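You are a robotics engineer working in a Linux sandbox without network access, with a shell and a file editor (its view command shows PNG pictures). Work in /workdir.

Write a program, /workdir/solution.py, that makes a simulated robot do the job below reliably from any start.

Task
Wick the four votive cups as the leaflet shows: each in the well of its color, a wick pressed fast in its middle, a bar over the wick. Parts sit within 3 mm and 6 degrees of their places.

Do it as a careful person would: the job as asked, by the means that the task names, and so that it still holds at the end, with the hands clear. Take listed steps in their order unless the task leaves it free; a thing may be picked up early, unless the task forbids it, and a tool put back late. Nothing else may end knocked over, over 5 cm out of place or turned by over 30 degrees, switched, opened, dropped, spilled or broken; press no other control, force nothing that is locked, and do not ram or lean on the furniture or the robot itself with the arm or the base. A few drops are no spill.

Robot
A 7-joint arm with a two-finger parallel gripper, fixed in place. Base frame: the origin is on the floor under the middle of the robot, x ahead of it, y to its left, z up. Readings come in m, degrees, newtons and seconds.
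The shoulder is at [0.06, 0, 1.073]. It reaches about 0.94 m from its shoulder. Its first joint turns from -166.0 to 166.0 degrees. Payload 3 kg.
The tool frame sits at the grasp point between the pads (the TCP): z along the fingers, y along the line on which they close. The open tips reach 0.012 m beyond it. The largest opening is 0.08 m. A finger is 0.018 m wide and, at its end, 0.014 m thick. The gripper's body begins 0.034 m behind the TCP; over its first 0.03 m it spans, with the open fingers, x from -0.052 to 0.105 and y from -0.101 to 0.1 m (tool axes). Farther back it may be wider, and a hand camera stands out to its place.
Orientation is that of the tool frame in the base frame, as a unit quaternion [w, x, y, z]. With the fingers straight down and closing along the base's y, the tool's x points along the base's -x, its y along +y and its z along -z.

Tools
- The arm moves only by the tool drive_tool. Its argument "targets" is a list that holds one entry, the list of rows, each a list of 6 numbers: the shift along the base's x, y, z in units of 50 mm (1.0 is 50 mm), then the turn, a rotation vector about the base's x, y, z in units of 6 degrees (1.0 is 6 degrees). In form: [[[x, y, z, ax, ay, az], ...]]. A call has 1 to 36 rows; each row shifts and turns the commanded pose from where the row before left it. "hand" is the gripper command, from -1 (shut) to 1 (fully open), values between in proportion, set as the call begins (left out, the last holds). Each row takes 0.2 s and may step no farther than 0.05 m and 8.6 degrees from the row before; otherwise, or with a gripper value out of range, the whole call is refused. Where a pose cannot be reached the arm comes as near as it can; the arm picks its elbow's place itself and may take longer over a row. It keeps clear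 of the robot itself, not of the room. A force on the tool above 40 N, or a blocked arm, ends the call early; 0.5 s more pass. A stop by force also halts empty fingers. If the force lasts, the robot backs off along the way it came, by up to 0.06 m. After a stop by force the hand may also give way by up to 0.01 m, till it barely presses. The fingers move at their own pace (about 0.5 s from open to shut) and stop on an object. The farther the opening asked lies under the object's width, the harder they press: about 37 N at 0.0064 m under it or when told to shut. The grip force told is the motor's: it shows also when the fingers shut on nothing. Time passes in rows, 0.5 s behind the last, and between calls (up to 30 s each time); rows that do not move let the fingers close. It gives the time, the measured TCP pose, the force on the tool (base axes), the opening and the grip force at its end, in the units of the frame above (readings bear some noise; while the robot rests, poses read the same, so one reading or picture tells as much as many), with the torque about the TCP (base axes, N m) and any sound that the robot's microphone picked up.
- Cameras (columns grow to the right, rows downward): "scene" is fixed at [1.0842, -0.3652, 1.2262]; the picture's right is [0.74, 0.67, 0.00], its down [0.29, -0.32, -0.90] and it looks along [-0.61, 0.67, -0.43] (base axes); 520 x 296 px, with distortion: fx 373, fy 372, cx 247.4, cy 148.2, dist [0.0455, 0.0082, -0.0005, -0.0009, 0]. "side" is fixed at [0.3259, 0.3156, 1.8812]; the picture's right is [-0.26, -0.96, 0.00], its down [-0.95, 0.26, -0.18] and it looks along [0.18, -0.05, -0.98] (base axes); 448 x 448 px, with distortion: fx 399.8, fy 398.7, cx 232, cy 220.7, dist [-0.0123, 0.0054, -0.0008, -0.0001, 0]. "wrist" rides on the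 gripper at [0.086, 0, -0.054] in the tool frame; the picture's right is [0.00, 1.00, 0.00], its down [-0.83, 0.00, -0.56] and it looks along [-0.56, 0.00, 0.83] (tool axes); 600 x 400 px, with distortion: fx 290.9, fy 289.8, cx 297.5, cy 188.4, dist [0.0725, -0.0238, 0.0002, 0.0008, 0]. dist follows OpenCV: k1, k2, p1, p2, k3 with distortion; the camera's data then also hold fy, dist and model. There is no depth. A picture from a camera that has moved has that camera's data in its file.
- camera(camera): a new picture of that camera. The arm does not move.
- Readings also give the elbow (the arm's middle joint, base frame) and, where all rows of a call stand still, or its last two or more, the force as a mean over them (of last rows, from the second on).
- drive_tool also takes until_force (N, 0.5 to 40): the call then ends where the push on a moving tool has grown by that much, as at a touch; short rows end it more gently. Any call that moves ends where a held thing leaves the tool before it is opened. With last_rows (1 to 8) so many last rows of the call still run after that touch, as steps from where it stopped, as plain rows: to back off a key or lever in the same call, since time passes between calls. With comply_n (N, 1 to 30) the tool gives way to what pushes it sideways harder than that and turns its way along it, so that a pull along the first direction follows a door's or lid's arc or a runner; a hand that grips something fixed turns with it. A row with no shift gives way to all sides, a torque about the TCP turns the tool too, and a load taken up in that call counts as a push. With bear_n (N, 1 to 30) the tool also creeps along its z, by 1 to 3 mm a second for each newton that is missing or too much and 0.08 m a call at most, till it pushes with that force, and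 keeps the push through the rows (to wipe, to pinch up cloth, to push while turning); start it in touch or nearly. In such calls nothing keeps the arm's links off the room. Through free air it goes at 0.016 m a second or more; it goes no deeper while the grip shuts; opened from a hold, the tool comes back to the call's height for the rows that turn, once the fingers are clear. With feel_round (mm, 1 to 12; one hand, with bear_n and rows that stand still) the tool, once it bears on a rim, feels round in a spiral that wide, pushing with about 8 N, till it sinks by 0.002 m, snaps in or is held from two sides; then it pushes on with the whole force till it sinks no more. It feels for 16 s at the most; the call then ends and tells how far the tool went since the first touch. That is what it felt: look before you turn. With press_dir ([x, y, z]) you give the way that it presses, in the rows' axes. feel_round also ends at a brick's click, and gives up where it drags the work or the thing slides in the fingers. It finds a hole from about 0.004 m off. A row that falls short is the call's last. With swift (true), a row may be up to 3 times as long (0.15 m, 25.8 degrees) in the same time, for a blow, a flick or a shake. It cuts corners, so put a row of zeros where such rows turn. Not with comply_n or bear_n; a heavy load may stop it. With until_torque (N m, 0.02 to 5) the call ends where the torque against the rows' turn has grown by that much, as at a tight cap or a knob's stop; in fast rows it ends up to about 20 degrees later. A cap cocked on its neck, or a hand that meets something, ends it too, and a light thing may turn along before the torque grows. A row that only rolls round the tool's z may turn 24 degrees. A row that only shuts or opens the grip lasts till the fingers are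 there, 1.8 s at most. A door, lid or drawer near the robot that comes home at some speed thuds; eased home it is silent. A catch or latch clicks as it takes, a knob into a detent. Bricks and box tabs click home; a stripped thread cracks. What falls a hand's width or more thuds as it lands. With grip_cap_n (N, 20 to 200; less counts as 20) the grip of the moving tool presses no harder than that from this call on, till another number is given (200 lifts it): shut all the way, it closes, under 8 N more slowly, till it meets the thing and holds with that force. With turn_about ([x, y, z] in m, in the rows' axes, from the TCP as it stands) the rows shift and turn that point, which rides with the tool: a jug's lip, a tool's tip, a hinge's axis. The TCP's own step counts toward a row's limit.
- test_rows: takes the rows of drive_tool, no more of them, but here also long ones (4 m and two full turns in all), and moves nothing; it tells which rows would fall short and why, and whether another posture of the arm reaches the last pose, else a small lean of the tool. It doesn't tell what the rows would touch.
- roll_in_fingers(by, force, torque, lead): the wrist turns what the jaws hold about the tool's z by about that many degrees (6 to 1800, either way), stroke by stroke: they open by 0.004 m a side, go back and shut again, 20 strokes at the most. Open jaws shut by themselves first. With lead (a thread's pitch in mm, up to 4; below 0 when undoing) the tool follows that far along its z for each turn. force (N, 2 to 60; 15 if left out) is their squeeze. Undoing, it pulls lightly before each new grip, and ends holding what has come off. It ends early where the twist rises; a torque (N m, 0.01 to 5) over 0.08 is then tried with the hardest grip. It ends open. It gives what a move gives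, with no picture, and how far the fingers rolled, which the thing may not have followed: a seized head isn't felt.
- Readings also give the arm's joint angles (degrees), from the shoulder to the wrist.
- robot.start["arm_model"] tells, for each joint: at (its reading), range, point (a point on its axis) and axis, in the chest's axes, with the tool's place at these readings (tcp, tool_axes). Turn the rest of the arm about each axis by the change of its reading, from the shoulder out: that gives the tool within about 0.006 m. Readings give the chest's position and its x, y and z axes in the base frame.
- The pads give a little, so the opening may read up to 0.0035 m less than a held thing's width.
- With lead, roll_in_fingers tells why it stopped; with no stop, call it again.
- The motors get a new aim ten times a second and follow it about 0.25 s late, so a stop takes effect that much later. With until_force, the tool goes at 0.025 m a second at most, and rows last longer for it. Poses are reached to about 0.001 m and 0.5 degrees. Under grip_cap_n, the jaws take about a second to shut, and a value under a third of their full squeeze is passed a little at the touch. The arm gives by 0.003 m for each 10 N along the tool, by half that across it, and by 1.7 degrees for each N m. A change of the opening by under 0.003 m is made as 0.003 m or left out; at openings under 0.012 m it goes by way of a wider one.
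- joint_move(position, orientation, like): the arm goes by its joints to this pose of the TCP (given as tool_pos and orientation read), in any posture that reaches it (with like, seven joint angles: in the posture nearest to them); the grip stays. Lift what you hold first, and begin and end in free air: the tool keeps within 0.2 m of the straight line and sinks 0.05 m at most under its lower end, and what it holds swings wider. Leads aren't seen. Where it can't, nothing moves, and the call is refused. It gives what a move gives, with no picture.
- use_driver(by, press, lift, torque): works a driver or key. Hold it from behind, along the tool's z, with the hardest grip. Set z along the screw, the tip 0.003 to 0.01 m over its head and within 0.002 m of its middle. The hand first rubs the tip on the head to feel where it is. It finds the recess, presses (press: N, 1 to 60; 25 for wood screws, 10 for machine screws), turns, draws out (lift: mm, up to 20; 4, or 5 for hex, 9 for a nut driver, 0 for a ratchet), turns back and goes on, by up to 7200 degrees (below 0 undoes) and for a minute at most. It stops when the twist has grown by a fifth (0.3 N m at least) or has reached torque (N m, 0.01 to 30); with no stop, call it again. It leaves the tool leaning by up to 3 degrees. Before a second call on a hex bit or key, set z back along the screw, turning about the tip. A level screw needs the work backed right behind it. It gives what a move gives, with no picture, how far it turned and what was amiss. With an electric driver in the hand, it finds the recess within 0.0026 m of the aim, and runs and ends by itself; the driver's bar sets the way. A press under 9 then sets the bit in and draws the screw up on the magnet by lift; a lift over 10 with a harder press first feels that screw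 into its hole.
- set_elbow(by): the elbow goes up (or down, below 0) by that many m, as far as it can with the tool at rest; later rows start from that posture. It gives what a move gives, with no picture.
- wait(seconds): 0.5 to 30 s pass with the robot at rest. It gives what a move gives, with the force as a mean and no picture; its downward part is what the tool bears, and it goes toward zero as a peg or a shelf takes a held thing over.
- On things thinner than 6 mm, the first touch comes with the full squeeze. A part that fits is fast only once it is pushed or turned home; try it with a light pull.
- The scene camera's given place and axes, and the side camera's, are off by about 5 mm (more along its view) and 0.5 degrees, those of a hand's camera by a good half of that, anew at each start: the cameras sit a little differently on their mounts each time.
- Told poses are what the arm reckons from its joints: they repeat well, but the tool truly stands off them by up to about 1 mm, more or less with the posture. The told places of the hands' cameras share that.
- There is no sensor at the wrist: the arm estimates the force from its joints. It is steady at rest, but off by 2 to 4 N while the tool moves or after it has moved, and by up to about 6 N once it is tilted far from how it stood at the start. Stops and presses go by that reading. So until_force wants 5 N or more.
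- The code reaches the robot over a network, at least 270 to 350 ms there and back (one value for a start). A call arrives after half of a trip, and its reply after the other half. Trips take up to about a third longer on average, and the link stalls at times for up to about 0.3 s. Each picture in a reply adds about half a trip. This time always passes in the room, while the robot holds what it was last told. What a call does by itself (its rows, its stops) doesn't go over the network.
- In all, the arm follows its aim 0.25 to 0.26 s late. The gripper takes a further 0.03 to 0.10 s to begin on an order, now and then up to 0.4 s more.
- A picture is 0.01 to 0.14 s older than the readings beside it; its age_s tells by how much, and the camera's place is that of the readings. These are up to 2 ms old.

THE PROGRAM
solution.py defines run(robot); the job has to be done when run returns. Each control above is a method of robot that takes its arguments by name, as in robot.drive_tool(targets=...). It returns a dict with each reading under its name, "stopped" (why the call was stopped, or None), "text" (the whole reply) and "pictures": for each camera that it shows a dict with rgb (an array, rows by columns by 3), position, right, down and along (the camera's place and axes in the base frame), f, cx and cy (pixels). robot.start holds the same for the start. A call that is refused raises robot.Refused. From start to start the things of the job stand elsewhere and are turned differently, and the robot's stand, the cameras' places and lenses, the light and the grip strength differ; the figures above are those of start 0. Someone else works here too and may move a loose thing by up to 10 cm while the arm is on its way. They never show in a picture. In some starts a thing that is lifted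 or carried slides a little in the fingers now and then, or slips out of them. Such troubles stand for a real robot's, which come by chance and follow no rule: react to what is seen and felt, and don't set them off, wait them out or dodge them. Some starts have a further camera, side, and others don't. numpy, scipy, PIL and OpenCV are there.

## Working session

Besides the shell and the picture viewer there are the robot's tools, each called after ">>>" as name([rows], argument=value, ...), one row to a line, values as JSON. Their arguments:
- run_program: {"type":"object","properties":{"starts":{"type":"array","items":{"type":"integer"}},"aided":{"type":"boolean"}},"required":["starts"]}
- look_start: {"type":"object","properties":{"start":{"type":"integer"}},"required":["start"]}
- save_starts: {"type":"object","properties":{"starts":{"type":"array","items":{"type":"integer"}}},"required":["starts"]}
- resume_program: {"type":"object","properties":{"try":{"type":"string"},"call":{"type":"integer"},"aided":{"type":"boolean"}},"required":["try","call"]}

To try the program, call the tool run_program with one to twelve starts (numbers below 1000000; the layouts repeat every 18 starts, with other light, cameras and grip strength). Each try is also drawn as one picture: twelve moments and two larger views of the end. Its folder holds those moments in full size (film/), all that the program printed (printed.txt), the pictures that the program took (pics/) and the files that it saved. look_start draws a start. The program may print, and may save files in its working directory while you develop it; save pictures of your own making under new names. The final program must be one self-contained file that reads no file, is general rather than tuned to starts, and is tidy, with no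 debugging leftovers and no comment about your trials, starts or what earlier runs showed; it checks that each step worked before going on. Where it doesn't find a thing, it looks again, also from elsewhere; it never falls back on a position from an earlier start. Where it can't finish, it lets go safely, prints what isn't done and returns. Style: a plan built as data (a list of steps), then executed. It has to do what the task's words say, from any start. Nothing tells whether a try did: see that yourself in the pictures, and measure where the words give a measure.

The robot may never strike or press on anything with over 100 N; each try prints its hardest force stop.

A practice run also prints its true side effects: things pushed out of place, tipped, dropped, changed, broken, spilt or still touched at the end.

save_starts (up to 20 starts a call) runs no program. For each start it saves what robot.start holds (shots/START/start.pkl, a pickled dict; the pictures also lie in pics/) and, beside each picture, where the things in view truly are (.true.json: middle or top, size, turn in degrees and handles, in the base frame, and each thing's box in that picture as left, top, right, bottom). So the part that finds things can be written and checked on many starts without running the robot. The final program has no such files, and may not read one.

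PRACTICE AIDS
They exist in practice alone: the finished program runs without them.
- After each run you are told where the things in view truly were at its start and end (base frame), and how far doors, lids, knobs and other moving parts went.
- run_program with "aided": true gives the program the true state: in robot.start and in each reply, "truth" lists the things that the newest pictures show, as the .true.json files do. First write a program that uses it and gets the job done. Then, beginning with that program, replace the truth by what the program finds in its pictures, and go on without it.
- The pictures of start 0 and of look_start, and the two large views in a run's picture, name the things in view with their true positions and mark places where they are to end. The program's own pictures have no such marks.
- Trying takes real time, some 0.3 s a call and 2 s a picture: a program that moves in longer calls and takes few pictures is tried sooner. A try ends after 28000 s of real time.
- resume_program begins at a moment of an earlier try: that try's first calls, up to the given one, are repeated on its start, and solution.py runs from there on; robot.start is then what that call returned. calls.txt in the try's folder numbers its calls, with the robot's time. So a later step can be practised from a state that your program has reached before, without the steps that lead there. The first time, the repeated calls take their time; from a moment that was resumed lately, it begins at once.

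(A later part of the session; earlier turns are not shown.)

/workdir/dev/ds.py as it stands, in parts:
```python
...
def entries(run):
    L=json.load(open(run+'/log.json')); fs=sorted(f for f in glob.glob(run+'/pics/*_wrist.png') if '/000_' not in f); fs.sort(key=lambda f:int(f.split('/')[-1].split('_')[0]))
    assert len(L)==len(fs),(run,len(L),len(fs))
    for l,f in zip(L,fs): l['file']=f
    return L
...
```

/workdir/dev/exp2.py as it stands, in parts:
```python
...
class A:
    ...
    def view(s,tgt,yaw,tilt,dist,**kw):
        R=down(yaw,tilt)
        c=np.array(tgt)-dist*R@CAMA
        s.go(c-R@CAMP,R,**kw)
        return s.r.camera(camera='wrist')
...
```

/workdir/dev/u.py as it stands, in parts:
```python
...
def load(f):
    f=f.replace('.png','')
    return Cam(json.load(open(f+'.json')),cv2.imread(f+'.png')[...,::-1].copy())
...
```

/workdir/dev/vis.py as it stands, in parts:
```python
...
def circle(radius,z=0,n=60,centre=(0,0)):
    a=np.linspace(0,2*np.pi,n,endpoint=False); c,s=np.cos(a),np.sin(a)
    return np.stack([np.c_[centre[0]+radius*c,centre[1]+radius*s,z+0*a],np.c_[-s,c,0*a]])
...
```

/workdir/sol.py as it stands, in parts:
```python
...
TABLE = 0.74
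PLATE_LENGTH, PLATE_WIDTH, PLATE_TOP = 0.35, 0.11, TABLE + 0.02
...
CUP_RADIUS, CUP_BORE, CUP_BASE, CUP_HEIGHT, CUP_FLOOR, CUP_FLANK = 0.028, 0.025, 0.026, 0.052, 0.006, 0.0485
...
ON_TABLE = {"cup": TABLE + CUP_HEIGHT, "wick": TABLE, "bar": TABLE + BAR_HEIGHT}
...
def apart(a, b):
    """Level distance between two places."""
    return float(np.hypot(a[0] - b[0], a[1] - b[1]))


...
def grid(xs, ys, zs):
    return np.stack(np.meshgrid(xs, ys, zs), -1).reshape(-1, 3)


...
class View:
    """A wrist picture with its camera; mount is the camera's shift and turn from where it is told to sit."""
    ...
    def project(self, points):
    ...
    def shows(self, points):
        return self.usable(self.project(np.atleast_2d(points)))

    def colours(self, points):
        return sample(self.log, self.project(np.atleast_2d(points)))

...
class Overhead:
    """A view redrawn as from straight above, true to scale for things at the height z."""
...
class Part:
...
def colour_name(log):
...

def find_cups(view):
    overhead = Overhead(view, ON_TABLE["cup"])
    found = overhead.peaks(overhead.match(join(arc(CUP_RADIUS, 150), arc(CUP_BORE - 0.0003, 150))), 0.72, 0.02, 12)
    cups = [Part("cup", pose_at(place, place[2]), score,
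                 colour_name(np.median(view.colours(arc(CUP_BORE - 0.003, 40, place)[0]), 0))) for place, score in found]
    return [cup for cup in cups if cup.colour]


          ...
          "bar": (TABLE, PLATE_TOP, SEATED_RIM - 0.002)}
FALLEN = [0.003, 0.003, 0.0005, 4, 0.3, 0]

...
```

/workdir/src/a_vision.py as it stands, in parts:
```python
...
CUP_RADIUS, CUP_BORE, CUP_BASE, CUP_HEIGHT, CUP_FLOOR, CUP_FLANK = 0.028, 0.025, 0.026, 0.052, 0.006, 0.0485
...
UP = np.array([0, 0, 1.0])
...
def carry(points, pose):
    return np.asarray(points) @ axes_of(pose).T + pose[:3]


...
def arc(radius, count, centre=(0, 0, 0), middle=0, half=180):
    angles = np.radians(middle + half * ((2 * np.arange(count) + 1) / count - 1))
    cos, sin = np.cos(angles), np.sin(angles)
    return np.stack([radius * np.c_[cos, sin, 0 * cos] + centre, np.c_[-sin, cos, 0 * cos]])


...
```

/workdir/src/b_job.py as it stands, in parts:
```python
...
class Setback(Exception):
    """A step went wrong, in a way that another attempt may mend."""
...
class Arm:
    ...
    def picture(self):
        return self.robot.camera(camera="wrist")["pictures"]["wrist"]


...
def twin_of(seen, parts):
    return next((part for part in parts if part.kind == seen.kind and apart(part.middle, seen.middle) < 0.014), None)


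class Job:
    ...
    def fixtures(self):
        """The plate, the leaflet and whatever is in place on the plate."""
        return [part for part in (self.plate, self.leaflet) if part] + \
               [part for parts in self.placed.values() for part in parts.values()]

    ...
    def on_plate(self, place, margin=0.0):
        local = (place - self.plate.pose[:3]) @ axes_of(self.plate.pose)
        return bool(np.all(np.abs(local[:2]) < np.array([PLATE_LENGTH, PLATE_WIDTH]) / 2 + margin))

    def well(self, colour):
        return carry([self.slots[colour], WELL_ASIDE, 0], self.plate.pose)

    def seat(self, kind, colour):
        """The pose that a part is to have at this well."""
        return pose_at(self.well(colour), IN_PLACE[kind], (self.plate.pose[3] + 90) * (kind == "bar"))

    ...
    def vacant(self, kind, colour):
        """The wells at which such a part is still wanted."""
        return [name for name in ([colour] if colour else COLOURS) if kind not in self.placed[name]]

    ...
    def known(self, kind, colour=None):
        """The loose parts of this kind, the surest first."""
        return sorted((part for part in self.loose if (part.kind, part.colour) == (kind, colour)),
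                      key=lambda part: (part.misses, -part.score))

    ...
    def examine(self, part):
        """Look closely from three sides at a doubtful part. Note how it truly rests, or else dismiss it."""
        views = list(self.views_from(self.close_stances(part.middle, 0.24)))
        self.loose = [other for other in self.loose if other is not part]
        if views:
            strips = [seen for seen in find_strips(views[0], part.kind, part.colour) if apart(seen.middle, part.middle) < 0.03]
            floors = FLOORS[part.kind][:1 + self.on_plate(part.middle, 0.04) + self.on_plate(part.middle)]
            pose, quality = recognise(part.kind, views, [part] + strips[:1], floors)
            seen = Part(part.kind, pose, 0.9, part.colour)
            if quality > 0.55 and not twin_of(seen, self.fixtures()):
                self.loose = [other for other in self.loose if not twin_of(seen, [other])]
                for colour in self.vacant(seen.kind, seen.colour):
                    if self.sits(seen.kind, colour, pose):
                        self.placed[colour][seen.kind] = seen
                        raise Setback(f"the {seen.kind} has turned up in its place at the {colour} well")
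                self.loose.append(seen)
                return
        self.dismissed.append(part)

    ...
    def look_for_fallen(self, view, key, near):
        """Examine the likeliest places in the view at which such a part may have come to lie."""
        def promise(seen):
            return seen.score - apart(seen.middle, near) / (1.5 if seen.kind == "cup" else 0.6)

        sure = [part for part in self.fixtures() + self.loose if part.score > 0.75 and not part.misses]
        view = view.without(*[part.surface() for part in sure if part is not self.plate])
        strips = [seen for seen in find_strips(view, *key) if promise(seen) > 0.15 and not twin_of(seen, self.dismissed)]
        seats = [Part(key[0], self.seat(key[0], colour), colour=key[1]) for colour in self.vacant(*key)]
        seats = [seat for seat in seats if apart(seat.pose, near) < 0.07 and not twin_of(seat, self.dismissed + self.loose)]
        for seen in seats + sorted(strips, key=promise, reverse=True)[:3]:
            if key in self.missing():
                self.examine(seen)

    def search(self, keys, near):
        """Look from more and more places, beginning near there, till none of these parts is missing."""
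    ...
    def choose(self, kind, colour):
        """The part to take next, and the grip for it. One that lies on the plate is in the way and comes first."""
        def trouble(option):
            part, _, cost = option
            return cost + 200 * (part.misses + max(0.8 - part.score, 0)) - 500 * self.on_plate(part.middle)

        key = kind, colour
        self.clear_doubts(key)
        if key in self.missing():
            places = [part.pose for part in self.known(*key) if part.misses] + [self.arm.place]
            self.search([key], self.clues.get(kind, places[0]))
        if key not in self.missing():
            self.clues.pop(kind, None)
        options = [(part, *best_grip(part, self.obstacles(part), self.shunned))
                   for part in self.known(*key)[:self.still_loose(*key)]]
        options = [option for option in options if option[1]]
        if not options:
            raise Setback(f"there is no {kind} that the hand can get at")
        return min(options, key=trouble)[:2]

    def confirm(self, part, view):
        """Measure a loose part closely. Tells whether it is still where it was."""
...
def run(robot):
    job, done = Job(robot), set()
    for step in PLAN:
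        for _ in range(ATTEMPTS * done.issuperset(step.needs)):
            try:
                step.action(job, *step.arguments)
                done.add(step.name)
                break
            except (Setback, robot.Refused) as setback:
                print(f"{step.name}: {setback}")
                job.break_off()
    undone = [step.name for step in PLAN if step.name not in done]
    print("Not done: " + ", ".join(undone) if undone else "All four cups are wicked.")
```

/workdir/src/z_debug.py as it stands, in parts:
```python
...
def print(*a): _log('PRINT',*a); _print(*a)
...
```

```bash
cd /workdir && sed -n 312,362p src/a_vision.py; cat src/z_debug.py; cat dev/drop2.py; cat dev/build.sh; cat dev/tr2.sh; cat dev/ds.py; ls; ls -d tries/* 2>/dev/null | tail -20
```

```text
            kernel = np.zeros((2 * half + 1, 2 * half + 1), np.float32)
            np.add.at(kernel, (rows + half, columns + half), part / len(part))
            score = score + cv2.filter2D(field.sum(-1) * weight, -1, kernel, borderType=cv2.BORDER_CONSTANT)
        return score

    def strips(self, tint, length, width):
        """For every place, how clearly a strip of this size outdoes both its sides in the tint, and its yaw."""
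        image = self.blur(self.log @ np.float32(tint), max(width / 8, 0.3 * self.pitch))
        pixels = np.stack(np.meshgrid(*map(np.arange, image.shape[::-1])), -1)
        half, yaws, scores = int(length / 2 / self.pitch), np.arange(0, 180, 6), []
        for yaw in yaws:
            aside = (0.8 * width / self.pitch + 1) * unit(yaw + 90)[:2]
            rise = image - np.maximum(sample(image, pixels + aside), sample(image, pixels - aside))
            columns, rows = np.round(np.outer(unit(yaw)[:2], np.arange(-half, half + 1))).astype(int) + half
            kernel = np.zeros((2 * half + 1, 2 * half + 1), np.float32)
            np.add.at(kernel, (rows, columns), 1 / len(rows))
            scores.append(cv2.filter2D(rise / (np.abs(rise) + 0.1) * self.clear, -1, kernel))
        return np.max(scores, 0), yaws[np.argmax(scores, 0)]

    def peaks(self, score, least, spacing, most):
        size = 2 * int(spacing / self.pitch) + 1
        tops = (score >= cv2.dilate(score, np.ones((size, size), np.uint8))) & (score > least) & self.clear
        found = sorted(zip(*np.nonzero(tops)), key=lambda at: -score[at])[:most]
        return [(self.place(column, row), float(score[row, column])) for row, column in found]


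CLOSE_REACHES = (3, 2, 1.5, 1.5, 1.5)


def fit(model, guess, spread, reaches=CLOSE_REACHES):
    """Pull a model onto the pictures' edges; model(values) lists (view, shape, stripe width or 0).

    spread tells how far each value is likely to be off. Gives the values and the share of the outline that fits.
    """
    spread, change = np.array(spread, float), np.zeros(len(guess))
    identity = np.eye(len(guess))
    for reach in reaches:
        found = [view.seek(shape, reach, width) for view, shape, width in model(guess + change * spread)]
        pixels, normal, shift, weight, usable = (np.concatenate(parts) for parts in zip(*found))
        rates = np.zeros((len(pixels), len(guess)))
        for i in np.nonzero(spread)[0]:
            moved = [view.project(shape[0]) for view, shape, _ in model(guess + (change + identity[i] / 1e3) * spread)]
            rates[:, i] = ((np.concatenate(moved) - pixels) * normal).sum(-1) * 1e3
        step = np.zeros(len(guess))
        for _ in range(6):
            trust = weight / (1 + ((shift - rates @ step) / (0.3 * reach)) ** 2) ** 2
            step = np.linalg.solve(rates.T @ (rates * trust[:, None]) + identity, rates.T @ (trust * shift) - change)
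        change += step
    fitting = np.sum(weight * (np.abs(shift - rates @ step) < 0.8))
    return guess + change * spread, float(fitting / max(usable.sum(), 0.3 * len(usable)))



# ---- dev logging
import functools as _ft, json as _json, time as _time, traceback as _tb
np.set_printoptions(precision=4,suppress=True,linewidth=200)
_f=open('out.txt','w'); _S={'t':0,'n':0,'truth':None,'d':0}; _L=[]; _A=[]
def _log(*a): _f.write('%6.1f #%d '%(_S['t'],_S['n'])+'  '*_S['d']+' '.join(map(str,a))+'\n'); _f.flush()
_print=print
def print(*a): _log('PRINT',*a); _print(*a)
def _s(x):
    if isinstance(x,Part): return f'<{x.kind} {x.colour or ""} {np.round(x.pose[:4],4)} l{x.pose[4]:.0f} p{x.pose[5]:.0f} s{x.score:.2f} m{x.misses}{"?"*x.doubtful}>'
    if isinstance(x,Grip): return f'<g {x.turned}{x.skew:+} t{x.tilt}{x.tipping:+} h{x.hold} w{x.width}>'
    if isinstance(x,np.ndarray): return str(np.round(x,4)) if x.size<10 else 'arr'
    if isinstance(x,(tuple,list)): return '('+','.join(map(_s,x))+')' if len(x)<8 else 'list'
    if isinstance(x,(float,np.floating)): return '%.4f'%x
    return str(x) if isinstance(x,(str,int,bool,np.bool_,type(None))) else ''
def _wrap(cls,name,enter=False):
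    f=getattr(cls,name)
    @_ft.wraps(f)
    def g(self,*a,**k):
        if enter: _log('>',name,*map(_s,a))
        _S['d']+=enter
        try: r=f(self,*a,**k)
        finally: _S['d']-=enter
        if not enter or r is not None: _log('<' if enter else '=',name,*(() if enter else map(_s,a)),'->',_s(r))
        return r
    setattr(cls,name,g)
for _n in('survey','seat_cup','fix_wick','lay_bar','search','find_plate_again','set_down','approach','check_seat','make_fast','line_up','wick_offset'): _wrap(Job,_n,True)
for _n in('pick_up','free_spot'): _wrap(Job,_n)
_wrap(Arm,'regroup'); _wrap(Arm,'feel_in')
for _st in PLAN: _st.action=getattr(Job,_st.action.__name__)
def _near(kind,p):
    ts=[t for t in _S['truth'] or [] if kind.split()[-1].replace('rim','cup') in t['name']]
    if not ts: return ''
    t=min(ts,key=lambda t:apart(t['centre'],p)); z=t['foot_top_z'][kind!='wick']
    return 'err %s tilt %s'%(np.round((p[:3]-[*t['centre'][:2],z])*1000,1),t['tilt'])
_measure=measure
def measure(kind,view,guess,spread,*a):
    p,q=_measure(kind,view,guess,spread,*a); guess=np.atleast_2d(guess)[0]; view=np.atleast_1d(view)[0]
    if not _S.get('quiet'): _log('m',kind,'q%.2f'%q,'d',np.round((p-guess)*[1e3,1e3,1e3,1,1,1],1),'tool',np.round((p[:3]-view.tool)@view.tool_axes*1000,1) if apart(p,view.tool)<0.05 else '',_near(kind,p))
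    return p,q
_cal=calibrate
def calibrate(v,p):
    r=_cal(v,p); _log('calibrate',len(v),_s(r)); _json.dump(r[0].tolist(),open('mount.json','w')); return r
_ts=Job.take_stock
def _take(self,view):
    b=set(map(id,self.loose)); old=list(self.loose); _ts(self,view)
    new=[p for p in self.loose if id(p) not in b]; gone=[p for p in old if p not in self.loose]
    if new or gone: _log('stock +',*map(_s,new),'-',*map(_s,gone))
Job.take_stock=_take
_ex=Job.examine; _rec=recognise
def recognise(kind,views,*a):
    _S['quiet']=1; t=_time.process_time(); p,q=_rec(kind,views,*a); _S['quiet']=0; m=Part(kind,p).middle
    ts=[t for t in _S['truth'] or [] if kind in t['name']]; tr=min(ts,key=lambda t:apart(t['centre'],m)) if ts else None
    _log('recognise',_s(Part(kind,p,q)),'mid',_s(m),'truth',tr and (tr['centre'],tr['tilt']),'cpu %.1f'%(_time.process_time()-t)); return p,q
def _examine(self,part):
    _log('examine',_s(part)); _ex(self,part)
Job.examine=_examine
class _Late(BaseException): pass
_CAP=[1700]
class _R:
    def __init__(s,r): s.r=r; s.start=r.start; s.Refused=r.Refused; s.last=r.start
    def __getattr__(s,n):
        def f(**k):
            if _S['t']>_CAP[0]: raise _Late()
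            l=getattr(s.r,n)(**k); _S['n']+=1; _S['t']=l.get('time_s',_S['t'])
            if 'truth' in l and n=='camera': _S['truth']=l['truth']
            if n=='camera': _L.append(dict(tag='x',n=_S['n'],truth=l.get('truth'),**{q:s.last[q] for q in('time_s','tool_pos','orientation','opening','joint angles')})); _json.dump(_L,open('log.json','w'))
            elif 'tool_pos' in l: s.last=l
            if n=='drive_tool':
                _S['aim']=_S.get('aim',np.array(s.start['tool_pos']))+0.05*np.sum(k['targets'][0],0)[:3]; e=np.array(l['tool_pos'])-_S['aim']
                _A.append([_S['n'],*np.round(e*1000,1),*np.round(50*np.sum(k['targets'][0],0)[:3],1),len(k['targets'][0]),int(bool(l['stopped']) or 'short' in l['text']),l['force'][2]])
            if l.get('stopped') or n=='joint_move' or 'short' in l.get('text',''): _S['aim']=np.array(l['tool_pos'])
            odd=[x for x in l.get('text','').split('\n') if any(w in x for w in('heard','short','left','leav'))]
            if l.get('stopped') or odd: _log('STOP',l.get('stopped'),odd,l.get('tool_pos'),l.get('force'),l.get('opening'),l.get('joint angles'))
            return l
        return f
_run=run
def run(robot):
    try: _run(_R(robot))
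    except _Late: print('TIME CAP')
    except Exception: _log(_tb.format_exc()); _print(_tb.format_exc()[-600:])
    _log('end'); _json.dump(np.array(_A).tolist(),open('aim.json','w'))


# ---- bench: one part of each kind is let fall over the plate; no pressing
_CAP[0]=1150
_rng=np.random.default_rng(int(_time.time()*1e6)%2**31); _N={'cup':0,'wick':0,'bar':0}; _E={k:_rng.integers(1,5) for k in _N}
def _mf(self,c):
    if self.held: self.set_down()
    self.hover(c,0.885); self.wick_offset(c); return True
Job.make_fast=_mf
PLAN[:]=[s for s in PLAN if 'last look' not in s.name]
_bring=Job.bring
def _bring2(self,c,z):
    _bring(self,c,z); k=self.held.kind; _N[k]+=1; a=self.arm
    if _N[k]==_E[k]:
        d=_rng.uniform(0,{'cup':0.05,'wick':0.04,'bar':0.04}[k]); way=self.plate.pose[3]+_rng.choice([-90,90])+_rng.uniform(-25,25)
        a.shift(d*unit(way)); a.drive([],rest=3,opening=0.08); a.grip(0); self.look()
        t=min((t for t in _S['truth'] if k in t['name']),key=lambda t:np.linalg.norm(np.subtract(t['centre'],a.place)),default=None)
        _log('DROP',k,c,'d %.0f'%(d*1000),t and (np.round((t['centre']-self.well(c))@axes_of(self.plate.pose)*1000),t['tilt'])); self.check_hold()
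Job.bring=_bring2
#!/bin/sh
cd /workdir; cat src/a_vision.py src/b_job.py > sol.py
if [ "$1" = final ]; then cp sol.py solution.py; else cat sol.py src/z_debug.py $2 > solution.py; fi
python3 -c "import ast;ast.parse(open('/workdir/solution.py').read())"
#!/bin/sh
# trace after the n-th DROP: sh dev/tr2.sh RUN n lines
awk -v n=$2 '/DROP/{k++} k>=n' runs/$1/out.txt | grep "DROP\|recognise\|examine\|PRINT\|> approach\|< approach\|pick_up\|free_spot\|STOP\|> search\|> line_up" | sed 's/  */ /g' | cut -c1-215 | head -$3
import json,glob,numpy as np,cv2
def entries(run):
    L=json.load(open(run+'/log.json')); fs=sorted(f for f in glob.glob(run+'/pics/*_wrist.png') if '/000_' not in f); fs.sort(key=lambda f:int(f.split('/')[-1].split('_')[0]))
    assert len(L)==len(fs),(run,len(L),len(fs))
    for l,f in zip(L,fs): l['file']=f
    return L
def picture(f):
    d=json.load(open(f.replace('.png','.json'))); d['rgb']=cv2.imread(f)[...,::-1].copy(); return d
RUNS=sorted(glob.glob('runs/033_*')+glob.glob('runs/034_*')+glob.glob('runs/016_*'))
def things(run):
    T={}
    for l in entries(run):
        if l['tag'] in('survey','plate'):
            for t in l['truth']: T[(t['name'],tuple(np.round(t['centre'],2)))]=t
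    return list(T.values())
dev
pics
runs
shots
sol.py
solution.py
src
start0
```

```bash
cd /workdir && for s in 228 230 232; do echo == $s; grep -n "DROP" runs/057_start$s/out.txt | cut -c1-120; sh dev/tr2.sh 057_start$s 3 16; done
```

```text
== 228
39: 110.8 #55   DROP cup green d 9 (array([ 1.,  1., 18.]), 0)
95: 249.0 #127   DROP wick white d 37 (array([ 14., -85.,  -5.]), 112)
196: 555.8 #295   DROP bar white d 20 (array([ 55.,  69., -13.]), 180)
 555.8 #295 DROP bar white d 20 (array([ 55., 69., -13.]), 180)
 555.8 #295 PRINT bar on the white cup: the bar slipped out of the fingers
 559.6 #297 > search ((bar,None)) [0.0232 0.7471 0.885 ]
 561.9 #299 examine <bar [ 0.0787 0.7085 0.754 124. ] l0 p0 s0.83 m0?>
 570.1 #305 recognise <bar [ 0.079 0.7078 0.7405 123.2328] l180 p0 s1.02 m0> mid [0.079 0.7078 0.7475] truth ([0.08, 0.707, 0.747], 180) cpu 1.5
 570.1 #305 > approach <bar [ 0.2499 0.4956 0.754 56. ] l0 p0 s0.92 m0> <g 0+0 t0+0 h(0, 0, 0.0055) w0.016>
 585.8 #312 < approach -> True
 589.6 #314 = pick_up <bar [ 0.2495 0.496 0.754 55.7108] l0 p0 s0.92 m0> <g 0+0 t0+0 h(0, 0, 0.0055) w0.016> -> True
 589.6 #314 = free_spot -> ([ 0.2535 0.5041 0.7595 55.6163 0. ],<bar [ 0.2535 0.5041 0.754 55.6163] l0 p0 s0.90 m0>)
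 606.5 #324 > approach <bar [ 0.2535 0.5041 0.754 55.6163] l0 p0 s0.90 m0> <g 0+0 t0+0 h(0, 0, 0.0055) w0.016>
 620.0 #331 < approach -> True
 623.9 #333 = pick_up <bar [ 0.2529 0.505 0.754 58.0686] l0 p0 s0.92 m0> <g 0+0 t0+0 h(0, 0, 0.0055) w0.016> -> True
 639.5 #342 > line_up 
 665.2 #366 > approach <bar [ 0.2715 0.5819 0.754 166. ] l0 p0 s0.90 m0> <g 180+0 t0+0 h(0, 0, 0.0055) w0.016>
 676.4 #371 < approach -> False
 676.4 #371 > approach <bar [ 0.2718 0.582 0.754 165.3018] l0 p0 s0.90 m0> <g 180+0 t0+0 h(0, 0, 0.0055) w0.016>
== 230
45: 140.5 #73   DROP cup green d 15 (array([-1.,  0., 18.]), 0)
140: 379.2 #202   DROP wick blue d 1 (array([-1.,  1., 35.]), 0)
285: 740.4 #396   DROP bar blue d 38 (array([-86.,   1.,  46.]), 0)
 740.4 #396 DROP bar blue d 38 (array([-86., 1., 46.]), 0)
 740.4 #396 PRINT bar on the blue cup: the bar slipped out of the fingers
 744.0 #398 > search ((bar,None)) [0.2884 0.4823 0.8855]
 747.6 #400 examine <bar [ 0.3219 0.4654 0.813 -4.4012] l0 p0 s1.00 m0>
 756.5 #406 recognise <bar [ 0.33 0.4657 0.752 178.1771] l179 p14 s0.51 m0> mid [0.3283 0.4656 0.7588] truth ([0.297, 0.5, 0.768], 90) cpu 1.9
 756.5 #406 examine <bar [ 0.299 0.4905 0.748 30. ] l90 p0 s0.85 m0>
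 767.2 #412 recognise <bar [ 0.2998 0.4933 0.7684 26.7937] l90 p0 s0.97 m0> mid [0.2966 0.4995 0.7684] truth ([0.297, 0.5, 0.768], 90) cpu 2.9
 767.2 #412 > approach <bar [ 0.4654 0.4775 0.754 138. ] l0 p0 s0.92 m0> <g 0+0 t0+0 h(0, 0, 0.0055) w0.016>
 785.7 #419 < approach -> True
 789.3 #421 = pick_up <bar [ 0.4662 0.4776 0.754 136.965 ] l0 p0 s0.92 m0> <g 0+0 t0+0 h(0, 0, 0.0055) w0.016> -> True
 789.3 #421 = free_spot -> ([ 0.4816 0.4682 0.7595 135.3482 0. ],<bar [ 0.4816 0.4682 0.754 135.3482] l0 p0 s0.90 m0>)
 808.6 #431 > approach <bar [ 0.4816 0.4682 0.754 135.3482] l0 p0 s0.90 m0> <g 0+0 t0+0 h(0, 0, 0.0055) w0.016>
 825.1 #438 < approach -> True
 828.7 #440 = pick_up <bar [ 0.4813 0.4682 0.754 134.9617] l0 p0 s0.90 m0> <g 0+0 t0+0 h(0, 0, 0.0055) w0.016> -> True
 844.9 #449 > line_up 
 864.6 #467 PRINT bar on the red cup: there is no bar that the hand can get at
== 232
56: 146.9 #76   DROP cup blue d 48 (array([-10., -47.,  26.]), 0)
125: 340.6 #174   DROP wick green d 36 (array([-86.,   0.,  35.]), 0)
303: 765.9 #416   DROP bar red d 25 (array([-86.,   1.,  46.]), 0)
 765.9 #416 DROP bar red d 25 (array([-86., 1., 46.]), 0)
 765.9 #416 PRINT bar on the red cup: the bar slipped out of the fingers
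 769.6 #418 > search ((bar,None)) [0.1444 0.5802 0.8855]
 772.0 #420 examine <bar [ 0.1536 0.6033 0.813 70.2039] l0 p0 s1.00 m0>
 780.7 #426 recognise <bar [ 0.155 0.6083 0.7457 248.4338] l180 p1 s0.58 m0> mid [0.1549 0.6081 0.7527] truth ([0.073, 0.633, 0.806], 0) cpu 2.0
 780.7 #426 PRINT bar on the red cup: there is no bar that the hand can get at
 780.7 #426 PRINT bar on the red cup: there is no bar that the hand can get at
 780.7 #426 PRINT bar on the red cup: there is no bar that the hand can get at
 780.7 #426 PRINT bar on the red cup: there is no bar that the hand can get at
 780.7 #426 PRINT bar on the red cup: there is no bar that the hand can get at
 794.9 #427 PRINT Not done: bar on the red cup
```

```bash
cd /workdir && cat > dev/t50.py <<'E'
import re,glob,numpy as np
R=[]
for f in sorted(glob.glob('runs/0[45]*/out.txt')):
    for l in open(f):
        m=re.search(r'recognise <(\w+)\s+\[.*?\] l(-?\d+) p(-?\d+) s([\d.]+) m0> mid \[(.*?)\] truth \(\[(.*?)\], (\d+)\)',l)
        if m:
            mid=np.array(m[5].split(),float); t=np.array(m[6].split(','),float)
            R.append((m[1],float(m[4]),np.linalg.norm(mid-t),int(m[2]),int(m[7]),f.split('/')[1]))
for k in('cup','wick','bar'):
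    ok=sorted(r[1] for r in R if r[0]==k and r[2]<0.006); bad=sorted(r[1] for r in R if r[0]==k and r[2]>=0.006)
    print(k,'ok',len(ok),ok[:14]); print(k,'bad',len(bad),bad[-25:])
E
python3 dev/t50.py; cat dev/drop.py; sh dev/tr2.sh 057_start224 1 14; sh dev/tr2.sh 057_start226 1 14
```

```text
cup ok 29 [0.3, 0.39, 0.39, 0.77, 0.78, 0.8, 0.8, 0.81, 0.81, 0.81, 0.81, 0.82, 0.82, 0.83]
cup bad 159 [0.43, 0.43, 0.43, 0.43, 0.44, 0.44, 0.44, 0.44, 0.44, 0.44, 0.45, 0.45, 0.45, 0.45, 0.45, 0.46, 0.46, 0.46, 0.46, 0.48, 0.48, 0.49, 0.51, 0.51, 0.52]
wick ok 34 [0.59, 0.63, 0.66, 0.67, 0.7, 0.71, 0.71, 0.71, 0.73, 0.75, 0.77, 0.77, 0.77, 0.78]
wick bad 45 [0.63, 0.63, 0.64, 0.64, 0.64, 0.64, 0.64, 0.65, 0.65, 0.65, 0.65, 0.65, 0.66, 0.66, 0.67, 0.68, 0.68, 0.68, 0.69, 0.69, 0.7, 0.7, 0.72, 0.73, 0.89]
bar ok 51 [0.8, 0.82, 0.91, 0.91, 0.91, 0.91, 0.92, 0.92, 0.94, 0.94, 0.94, 0.95, 0.95, 0.95]
bar bad 12 [0.27, 0.34, 0.35, 0.38, 0.38, 0.39, 0.51, 0.51, 0.52, 0.53, 0.58, 0.59]


# ---- bench: deliberately dropped parts, no pressing
_CAP[0]=1300
_rng=np.random.default_rng(int(_time.time()*1e6)%2**31); _N={'cup':0,'wick':0,'bar':0}
Job.make_fast=lambda self,c,f: None
PLAN[:]=[s for s in PLAN if 'last look' not in s.name]
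_bring=Job.bring
def _drop(j,tag):
    a=j.arm; k=j.held.kind; a.drive([],rest=3,opening=0.08); _log('DROP',tag,k,_s(a.stance)); a.grip(0); j.check_hold()
def _bring2(self,c,z):
    k=self.held.kind; _N[k]+=1; a=self.arm
    if _N[k]==2:
        way=self.route(self.station(c,z)); way=[w for w in way if not self.on_plate(w[:3],0.07)][:int(_rng.uniform(6,14))] or way[:6]
        a.follow(way); s=raised(a.stance,0.9)
        for t in _rng.permutation([-1,1]):
            e=stance_at(s,s[3],t*_rng.uniform(*{'cup':(55,70),'wick':(40,65),'bar':(40,65)}[k]))
            if all(map(reachable,sweep(s,e))) and clearance(e,0.08,self.obstacles())>0.02: a.follow(sweep(a.stance,s)+sweep(s,e)); break
        if k=='bar':
            a.drive([(np.zeros(3),unit(a.stance[3])*_rng.choice([-22,22]))])
        _drop(self,'topple')
    _bring(self,c,z)
def _hover2(self,c,z):
    if self.held and _N[self.held.kind]==4 and self.ready():
        _N[self.held.kind]+=1; way=self.route(self.station(c,z)); d=_rng.uniform(0.005,0.09)
        self.arm.follow([w for i,w in enumerate(way) if i==0 or apart(w,self.well(c))>d]); _drop(self,'plate')
    return _hover(self,c,z)
_hover=Job.hover; Job.bring=_bring2; Job.hover=_hover2
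 222.2 #94 DROP cup white d 45 (array([ -5., -44., 26.]), 0)
 222.2 #94 PRINT white cup: the cup slipped out of the fingers
 226.3 #96 > search ((cup,white)) [-0.0276 0.5064 0.8646]
 228.8 #98 examine <cup white [-0.047 0.5468 0.804 0. ] l0 p0 s1.00 m0>
 237.2 #104 recognise <cup [-0.044 0.5337 0.7939 12.8722] l20 p0 s0.39 m0> mid [-0.046 0.5425 0.7695] truth ([-0.028, 0.507, 0.786], 0) cpu 11.0
 237.2 #104 examine <cup white [ -0.201 0.5499 0.7678 144. ] l90 p0 s0.78 m0>
 257.3 #110 recognise <cup [ -0.1873 0.5626 0.792 119.8062] l0 p0 s0.78 m0> mid [-0.1873 0.5626 0.766 ] truth ([-0.187, 0.563, 0.766], 0) cpu 4.9
 257.3 #110 > approach <cup white [ -0.1873 0.5626 0.792 119.8062] l0 p0 s0.90 m0> <g 0+0 t0+0 h(0, 0, -0.012) w0.056>
 275.5 #117 < approach -> True
 279.1 #119 = pick_up <cup white [ -0.1868 0.563 0.792 180. ] l0 p0 s0.90 m0> <g 0+0 t0+0 h(0, 0, -0.012) w0.056> -> True
 287.5 #123 > line_up 0.0002
 290.4 #125 = free_spot -> ([ -0.184 0.5481 0.78 180.3294 0. ],<cup white [ -0.184 0.5481 0.792 180.3294] l0 p0 s0.90 m0>)
 296.5 #127 STOP stopped in row 8: the force on the tool changed by as much as was asked; the commanded pose now lies on the row's line, as far along as the tool got [] [-0.1834, 0.5483, 0.7859] [-0.3, -1.6, 0.2] 0.
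 300.6 #129 PRINT white cup: the cup does not sit right in the fingers
 72.1 #36 DROP cup white d 30 (array([14., 27., 26.]), 0)
 72.1 #36 PRINT white cup: the cup slipped out of the fingers
 76.0 #38 > search ((cup,white)) [0.4761 0.4951 0.865 ]
 78.9 #40 examine <cup white [ 0.4604 0.5218 0.804 -0. ] l0 p0 s1.00 m0>
 86.9 #46 recognise <cup [ 0.4732 0.5003 0.7969 31.0948] l36 p0 s0.46 m0> mid [0.4652 0.5135 0.7759] truth ([0.475, 0.495, 0.786], 0) cpu 5.4
 86.9 #46 examine <cup white [ 0.492 0.5128 0.7678 12. ] l90 p0 s0.61 m0>
 101.2 #52 recognise <cup [ 0.477 0.511 0.7829 344.4661] l69 p0 s0.36 m0> mid [0.4835 0.5344 0.7735] truth ([0.475, 0.495, 0.786], 0) cpu 12.0
 101.2 #52 examine <cup white [ 0.4652 0.5719 0.7678 96. ] l90 p0 s0.63 m0>
 121.4 #58 recognise <cup [ 0.4553 0.5487 0.7797 56.2264] l90 p0 s0.40 m0> mid [0.4337 0.5632 0.7797] truth ([0.475, 0.495, 0.786], 0) cpu 12.3
 121.4 #58 examine <cup white [ 0.4494 0.4715 0.7678 174. ] l90 p0 s0.55 m0>
 144.1 #64 recognise <cup [ 0.4648 0.4833 0.7858 153.3462] l71 p0 s0.31 m0> mid [0.4538 0.4614 0.7772] truth ([0.475, 0.495, 0.786], 0) cpu 12.4
 161.0 #66 examine <cup white [ 0.4303 0.5132 0.7678 90. ] l90 p0 s0.72 m0>
 170.6 #72 recognise <cup [ 0.4035 0.5483 0.7855 234.6977] l70 p0 s0.35 m0> mid [0.4235 0.5342 0.7768] truth ([0.475, 0.495, 0.786], 0) cpu 12.3
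 170.6 #72 examine <cup white [0.5701 0.5092 0.7678 6. ] l90 p0 s0.60 m0>
```

```bash
cd /workdir && cp src/a_vision.py dev/a_vision_v9.py && cp src/b_job.py dev/b_job_v9.py && cat > dev/edit10.py <<'E'
def sub(f,a,b):
    s=open(f).read(); assert s.count(a)==1,(a,s.count(a)); open(f,'w').write(s.replace(a,b))
A,B='src/a_vision.py','src/b_job.py'
sub(A,'''def find_cups(view):
    overhead = Overhead(view, ON_TABLE["cup"])
''','''def cup_colour(views, cup):
    """The colour that the views show round a cup's middle, however it lies."""
    spots = cup.middle + grid(*[(-0.01, 0, 0.01)] * 3)
    return colour_name(np.median(np.concatenate([view.colours(spots) for view in views]), 0))


def find_cups(view, floor=TABLE):
    """Upright cups show as pairs of rings."""
    overhead = Overhead(view, floor + CUP_HEIGHT)
''')
sub(A,'''FALLEN = [0.003''','''SURE_FIT, SURE_FIT_ON_PLATE = {"cup": 0.62, "wick": 0.55, "bar": 0.68}, 0.75
FALLEN = [0.003''')
sub(B,'''            seen = Part(part.kind, pose, 0.9, part.colour)
            if quality > 0.55 and not twin_of(seen, self.fixtures()):
''','''            seen = Part(part.kind, pose, 0.9, part.colour)
            sure = quality > (SURE_FIT_ON_PLATE if self.on_plate(seen.middle) else SURE_FIT[seen.kind])
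            if sure and not twin_of(seen, self.fixtures()) and seen.colour in (None, cup_colour(views, seen)):
''')
sub(B,'''        seats = [Part(key[0], self.seat(key[0], colour), colour=key[1]) for colour in self.vacant(*key)]
        seats = [seat for seat in seats if apart(seat.pose, near) < 0.07 and not twin_of(seat, self.dismissed + self.loose)]
        for seen in seats + sorted(strips, key=promise, reverse=True)[:3]:
''','''        landed = [cup for cup in find_cups(view, PLATE_TOP) if (cup.kind, cup.colour) == key and self.on_plate(cup.middle)]
        landed += [Part(key[0], self.seat(key[0], colour), colour=key[1]) for colour in self.vacant(*key)
                   if apart(self.well(colour), near) < 0.07]
        landed = [seen for seen in landed if not twin_of(seen, self.dismissed + self.loose)]
        for seen in landed + sorted(strips, key=promise, reverse=True)[:3]:
''')
sub(B,'''        if not options:
            raise Setback(f"there is no {kind} that the hand can get at")
''','''        if not options:
            for part in self.known(*key):
                part.doubtful = True
            raise Setback(f"there is no {kind} that the hand can get at")
''')
E
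python3 dev/edit10.py && sh dev/build.sh final && cat > dev/t51.py <<'E'
import re,glob,json,sys,numpy as np
sys.path[:0]=['.','dev']
import sol,ds
# colour check on all logged pictures that show cups (any pose)
from collections import Counter
C=Counter()
for run in sorted(glob.glob('runs/057_*')+glob.glob('runs/05[0-4]_*'))[:40]:
    try: L=ds.entries(run); mount=np.array(json.load(open(run+'/mount.json')))
    except Exception as e: continue
    for l in L[::6]:
        if not l['truth']: continue
        cups=[t for t in l['truth'] if 'cup' in t['name']]
        v=None
        for t in cups:
            if v is None: v=sol.View(ds.picture(l['file']),mount,l['opening'])
            c=np.array(t['centre']); d=np.linalg.norm(c-v.place)
            if not(0.18<d<0.36) or not v.shows(c+sol.grid(*[(-0.03,0.03)]*3)).all() or (v.place-c)[2]/d<0.8: continue
            p=sol.Part('cup',np.r_[c+0.026*sol.UP,0,0,0])
            C[(t['name'],t['tilt']>45,sol.cup_colour([v],p))]+=1
for k in sorted(C,key=str): print(k,C[k])
E
python3 dev/t51.py
```

```text
('blue votive cup', False, 'blue') 88
('blue votive cup', False, 'white') 82
('blue votive cup', False, None) 4
('green votive cup', False, 'green') 107
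('green votive cup', False, 'white') 44
('green votive cup', False, None) 19
('red votive cup', False, 'red') 65
('red votive cup', False, 'white') 24
('red votive cup', False, None) 52
('white votive cup', False, 'white') 103
('white votive cup', False, None) 6
```

```bash
cd /workdir && python3 dev/show.py 2 1 057/224:106 057/224:110 057/233:120 057/226:42 2>&1 | tail -2; grep -n "DROP" runs/057_start233/out.txt | cut -c1-100; cat dev/show.py
```

```text
39: 111.2 #57   DROP cup green d 48 (array([-3., 98.,  8.]), 90)
import sys,cv2,numpy as np,glob
sys.path[:0]=['dev']; import ds
# python3 dev/show.py cols scale run/start:n ...
cols,sc=int(sys.argv[1]),float(sys.argv[2]); im=[]
for a in sys.argv[3:]:
    r,n=a.split(':'); e=min(ds.entries('runs/'+r.replace('/','_start')),key=lambda e:abs(e['n']-int(n))); i=cv2.resize(cv2.imread(e['file']),None,fx=sc,fy=sc,interpolation=cv2.INTER_AREA if sc<1 else cv2.INTER_CUBIC)
    cv2.putText(i,a,(4,14),0,0.45,(0,0,255),1); im.append(i)
im+=[im[0]*0]*(-len(im)%cols)
cv2.imwrite('/tmp/a.png',np.vstack([np.hstack(im[i:i+cols]) for i in range(0,len(im),cols)]))
```

View /tmp/a.png

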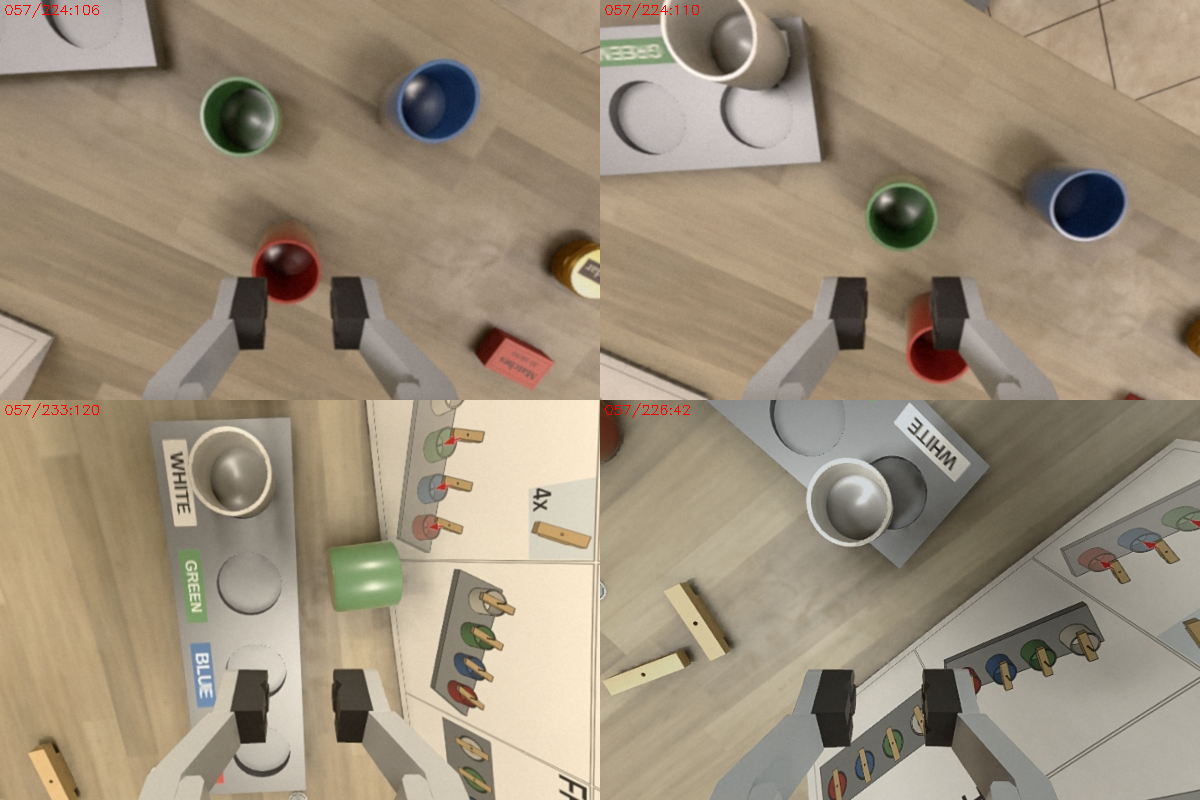

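```bash
cd /workdir && cat > dev/edit11.py <<'E'
def sub(f,a,b):
    s=open(f).read(); assert s.count(a)==1,(a,s.count(a)); open(f,'w').write(s.replace(a,b))
A,B='src/a_vision.py','src/b_job.py'
sub(A,'''def cup_colour(views, cup):
    """The colour that the views show round a cup's middle, however it lies."""
    spots = cup.middle + grid(*[(-0.01, 0, 0.01)] * 3)
    return colour_name(np.median(np.concatenate([view.colours(spots) for view in views]), 0))
''','''def cup_colour(views, pose):
    """The colour of a cup's wall, however the cup lies."""
    wall = carry(arc(CUP_BORE - 0.002, 40, -0.004 * UP)[0], pose)
    return colour_name(np.median(np.concatenate([view.colours(wall) for view in views]), 0))
''')
sub(B,"cup_colour(views, seen))","cup_colour(views, pose))")
E
python3 dev/edit11.py && sh dev/build.sh final && sed -i 's/sol.cup_colour(\[v\],p)/(sol.cup_colour([v],p.pose),sol.colour_name(np.median(v.colours(sol.arc(0.022,40,p.pose[:3])[0]),0)))/; s/\[:40\]/[:60]/' dev/t51.py && python3 dev/t51.py
```

```text
('blue votive cup', False, ('blue', 'blue')) 222
('blue votive cup', False, ('blue', 'white')) 1
('blue votive cup', False, ('white', 'blue')) 9
('blue votive cup', False, ('white', 'white')) 7
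('green votive cup', False, ('green', 'green')) 235
('green votive cup', False, ('green', 'white')) 2
('green votive cup', False, ('white', 'green')) 8
('green votive cup', False, ('white', None)) 3
('green votive cup', False, (None, 'green')) 1
('green votive cup', False, (None, None)) 1
('green votive cup', True, ('green', 'green')) 3
('red votive cup', False, ('red', 'red')) 172
('red votive cup', False, (None, 'red')) 1
('red votive cup', False, (None, 'white')) 1
('red votive cup', False, (None, None)) 3
('white votive cup', False, ('white', 'white')) 181
```

```bash
cd /workdir && cat > dev/edit12.py <<'E'
def sub(f,a,b):
    s=open(f).read(); assert s.count(a)==1,(a,s.count(a)); open(f,'w').write(s.replace(a,b))
A,B='src/a_vision.py','src/b_job.py'
sub(A,"arc(CUP_BORE - 0.002, 40, -0.004 * UP)","arc(CUP_BORE - 0.001, 40, -0.003 * UP)")
sub(B,'''            except (Setback, robot.Refused) as setback:
''','''            except Exception as setback:  # a refused call or a measurement that breaks down is a setback too
''')
E
python3 dev/edit12.py && sh dev/build.sh final && python3 dev/t51.py | grep -v "('\(\w*\)', '\1')"; awk 'length>120{print FILENAME":"FNR": "length}' src/a_vision.py src/b_job.py | wc -l;  awk 'length>120{print FNR": "$0}' sol.py; python3 -m pyflakes sol.py 2>&1 | head; python3 - <<'E'
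import re,ast
s=open('/workdir/sol.py').read(); t=ast.parse(s)
names=set()
for n in ast.walk(t):
    if isinstance(n,(ast.FunctionDef,ast.ClassDef)): names.add(n.name)
for n in t.body:
    if isinstance(n,ast.Assign):
        for x in ast.walk(n.targets[0]):
            if isinstance(x,ast.Name): names.add(x.id)
print([n for n in names if len(re.findall(r'\b'+n+r'\b',s))<2])
E
```

```text
('blue votive cup', False, ('blue', 'white')) 1
('blue votive cup', False, ('green', 'blue')) 1
('blue votive cup', False, ('white', 'blue')) 9
('green votive cup', False, ('green', 'white')) 2
('green votive cup', False, ('green', None)) 2
('green votive cup', False, ('white', 'green')) 6
('green votive cup', False, ('white', None)) 1
('green votive cup', False, (None, 'green')) 2
('green votive cup', False, (None, None)) 1
('red votive cup', False, (None, 'red')) 1
('red votive cup', False, (None, 'white')) 1
('red votive cup', False, (None, None)) 3
20
137:                      *[line([x, 0, 0], [x, 0, 0] + LEAFLET_RISE / 2, 15) for x in (-LEAFLET_WIDTH / 2, LEAFLET_WIDTH / 2)])
424:                  colour_name(np.median(view.colours(arc(CUP_BORE - 0.003, 40, place)[0]), 0))) for place, score in found]
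457:     dots = (overhead.blur(red, 0.004) - overhead.blur(red, 0.001)) * (overhead.blur(red - overhead.log[..., 2], 0.005) > 0.08)
542:         return [(view, posed(join(foot, RIM_EDGES, *[line(x - 0.046 * UP, x - 0.012 * UP, 12) for x in flanks]), pose), 0)]
545:     return [(view, posed(join(near_end, arc(CUP_RADIUS, 24, middle=front, half=half), arc(CUP_BASE, 24, base, front, half),
558:         offsets = grid(*[step * np.arange(-(span // step), span // step + 1) for span in search]) @ turn([0, 0, heading]).T
609: # ----------------------------------------------------------------------------------------------- things that have fallen
647:             return measure(kind, views, flat, FALLEN if lean else np.multiply(FALLEN, [1, 1, 1, 1, 0, 0]))[0], best.score
905:                 Part(part.kind, resting(part.kind, spot, TABLE, yaw, lean), 0.9, part.colour, doubtful=not part.standing))
959:     way = [backed_off(stance, distance) for distance in (0, 0.03, 0.06, LOOK_DISTANCE)] + [raised(stance, stance[2] + 0.03)]
1127:             strips = [seen for seen in find_strips(views[0], part.kind, part.colour) if apart(seen.middle, part.middle) < 0.03]
1154:         strips = [seen for seen in find_strips(view, *key) if promise(seen) > 0.15 and not twin_of(seen, self.dismissed)]
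1155:         landed = [cup for cup in find_cups(view, PLATE_TOP) if (cup.kind, cup.colour) == key and self.on_plate(cup.middle)]
1229:         needed = np.clip([least_height(stance, self.arm.opening, load, obstacles) for stance in way], min(first, last), CRUISE)
1294:         pose, quality = measure(part.kind, view.without(*in_front), part.pose, FALLEN if part.lean else STANDING[part.kind])
1348:         spots = np.array([around(radius, angle, 0) for radius in np.arange(0.45, 0.73, 0.03) for angle in range(-30, 131, 3)])
1421:         pose, quality = measure(shape, view, [self.held_pose() + [0, 0, 0, 0, 0, lean] for lean in leans], spread, search)
1532:                                 [0.006, 0.006, 0, 1, 0, 0], (7, 5, 4, 3, 2, 2))[0] - np.r_[0.004 * unit(leaflet[3] + 90), 0, 0, 0]
1614:                           pose_at(self.arm.place + in_hand, IN_PLACE["wick"]), [0.001, 0.001, 0, 0, 0, 0], (6, 4, 3, 2, 1.5))
1667:             bar = self.line_up(lambda view, bar: self.measure_rim(colour, view)[:3] + offset - carry([0, 0, -0.005], bar))
python3.13: No module named pyflakes
['run']
```

```bash
cd /workdir && cat > dev/t52.py <<'E'
import re,glob,json,sys,numpy as np,cv2
sys.path[:0]=['.','dev']
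import sol,ds
im=[]
for run in sorted(glob.glob('runs/057_*')+glob.glob('runs/05[0-4]_*'))[:60]:
    try: L=ds.entries(run); mount=np.array(json.load(open(run+'/mount.json')))
    except Exception as e: continue
    for l in L[::6]:
        if not l['truth']: continue
        v=None
        for t in [t for t in l['truth'] if 'cup' in t['name']]:
            if v is None: P=ds.picture(l['file']); v=sol.View(P,mount,l['opening'])
            c=np.array(t['centre']); d=np.linalg.norm(c-v.place)
            if not(0.18<d<0.36) or not v.shows(c+sol.grid(*[(-0.03,0.03)]*3)).all() or (v.place-c)[2]/d<0.8 or t['tilt']>10: continue
            pose=np.r_[c+0.026*sol.UP,0,0,0]; n=sol.cup_colour([v],pose)
            if n!=t['name'].split()[0]:
                px=v.project(c[None]+0.02*sol.UP)[0].astype(int); I=cv2.copyMakeBorder(P['rgb'][...,::-1],50,50,50,50,0)[px[1]:px[1]+100,px[0]:px[0]+100]
                I=cv2.resize(I,None,fx=2,fy=2)
                for q in v.project(sol.carry(sol.arc(0.024,40,-0.003*sol.UP)[0],pose)): cv2.circle(I,tuple(((q-px+50)*2).astype(int)),1,(0,255,255),-1)
                cv2.putText(I,f'{t["name"][:5]} {n} {run[5:8]}/{run[-3:]}',(2,12),0,0.4,(0,0,255),1); im.append(I)
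im=im[:24]; im+=[im[0]*0]*(-len(im)%6)
cv2.imwrite('/tmp/a.png',np.vstack([np.hstack(im[i:i+6]) for i in range(0,len(im),6)]))
E
python3 dev/t52.py
```

```text
(no output)
```

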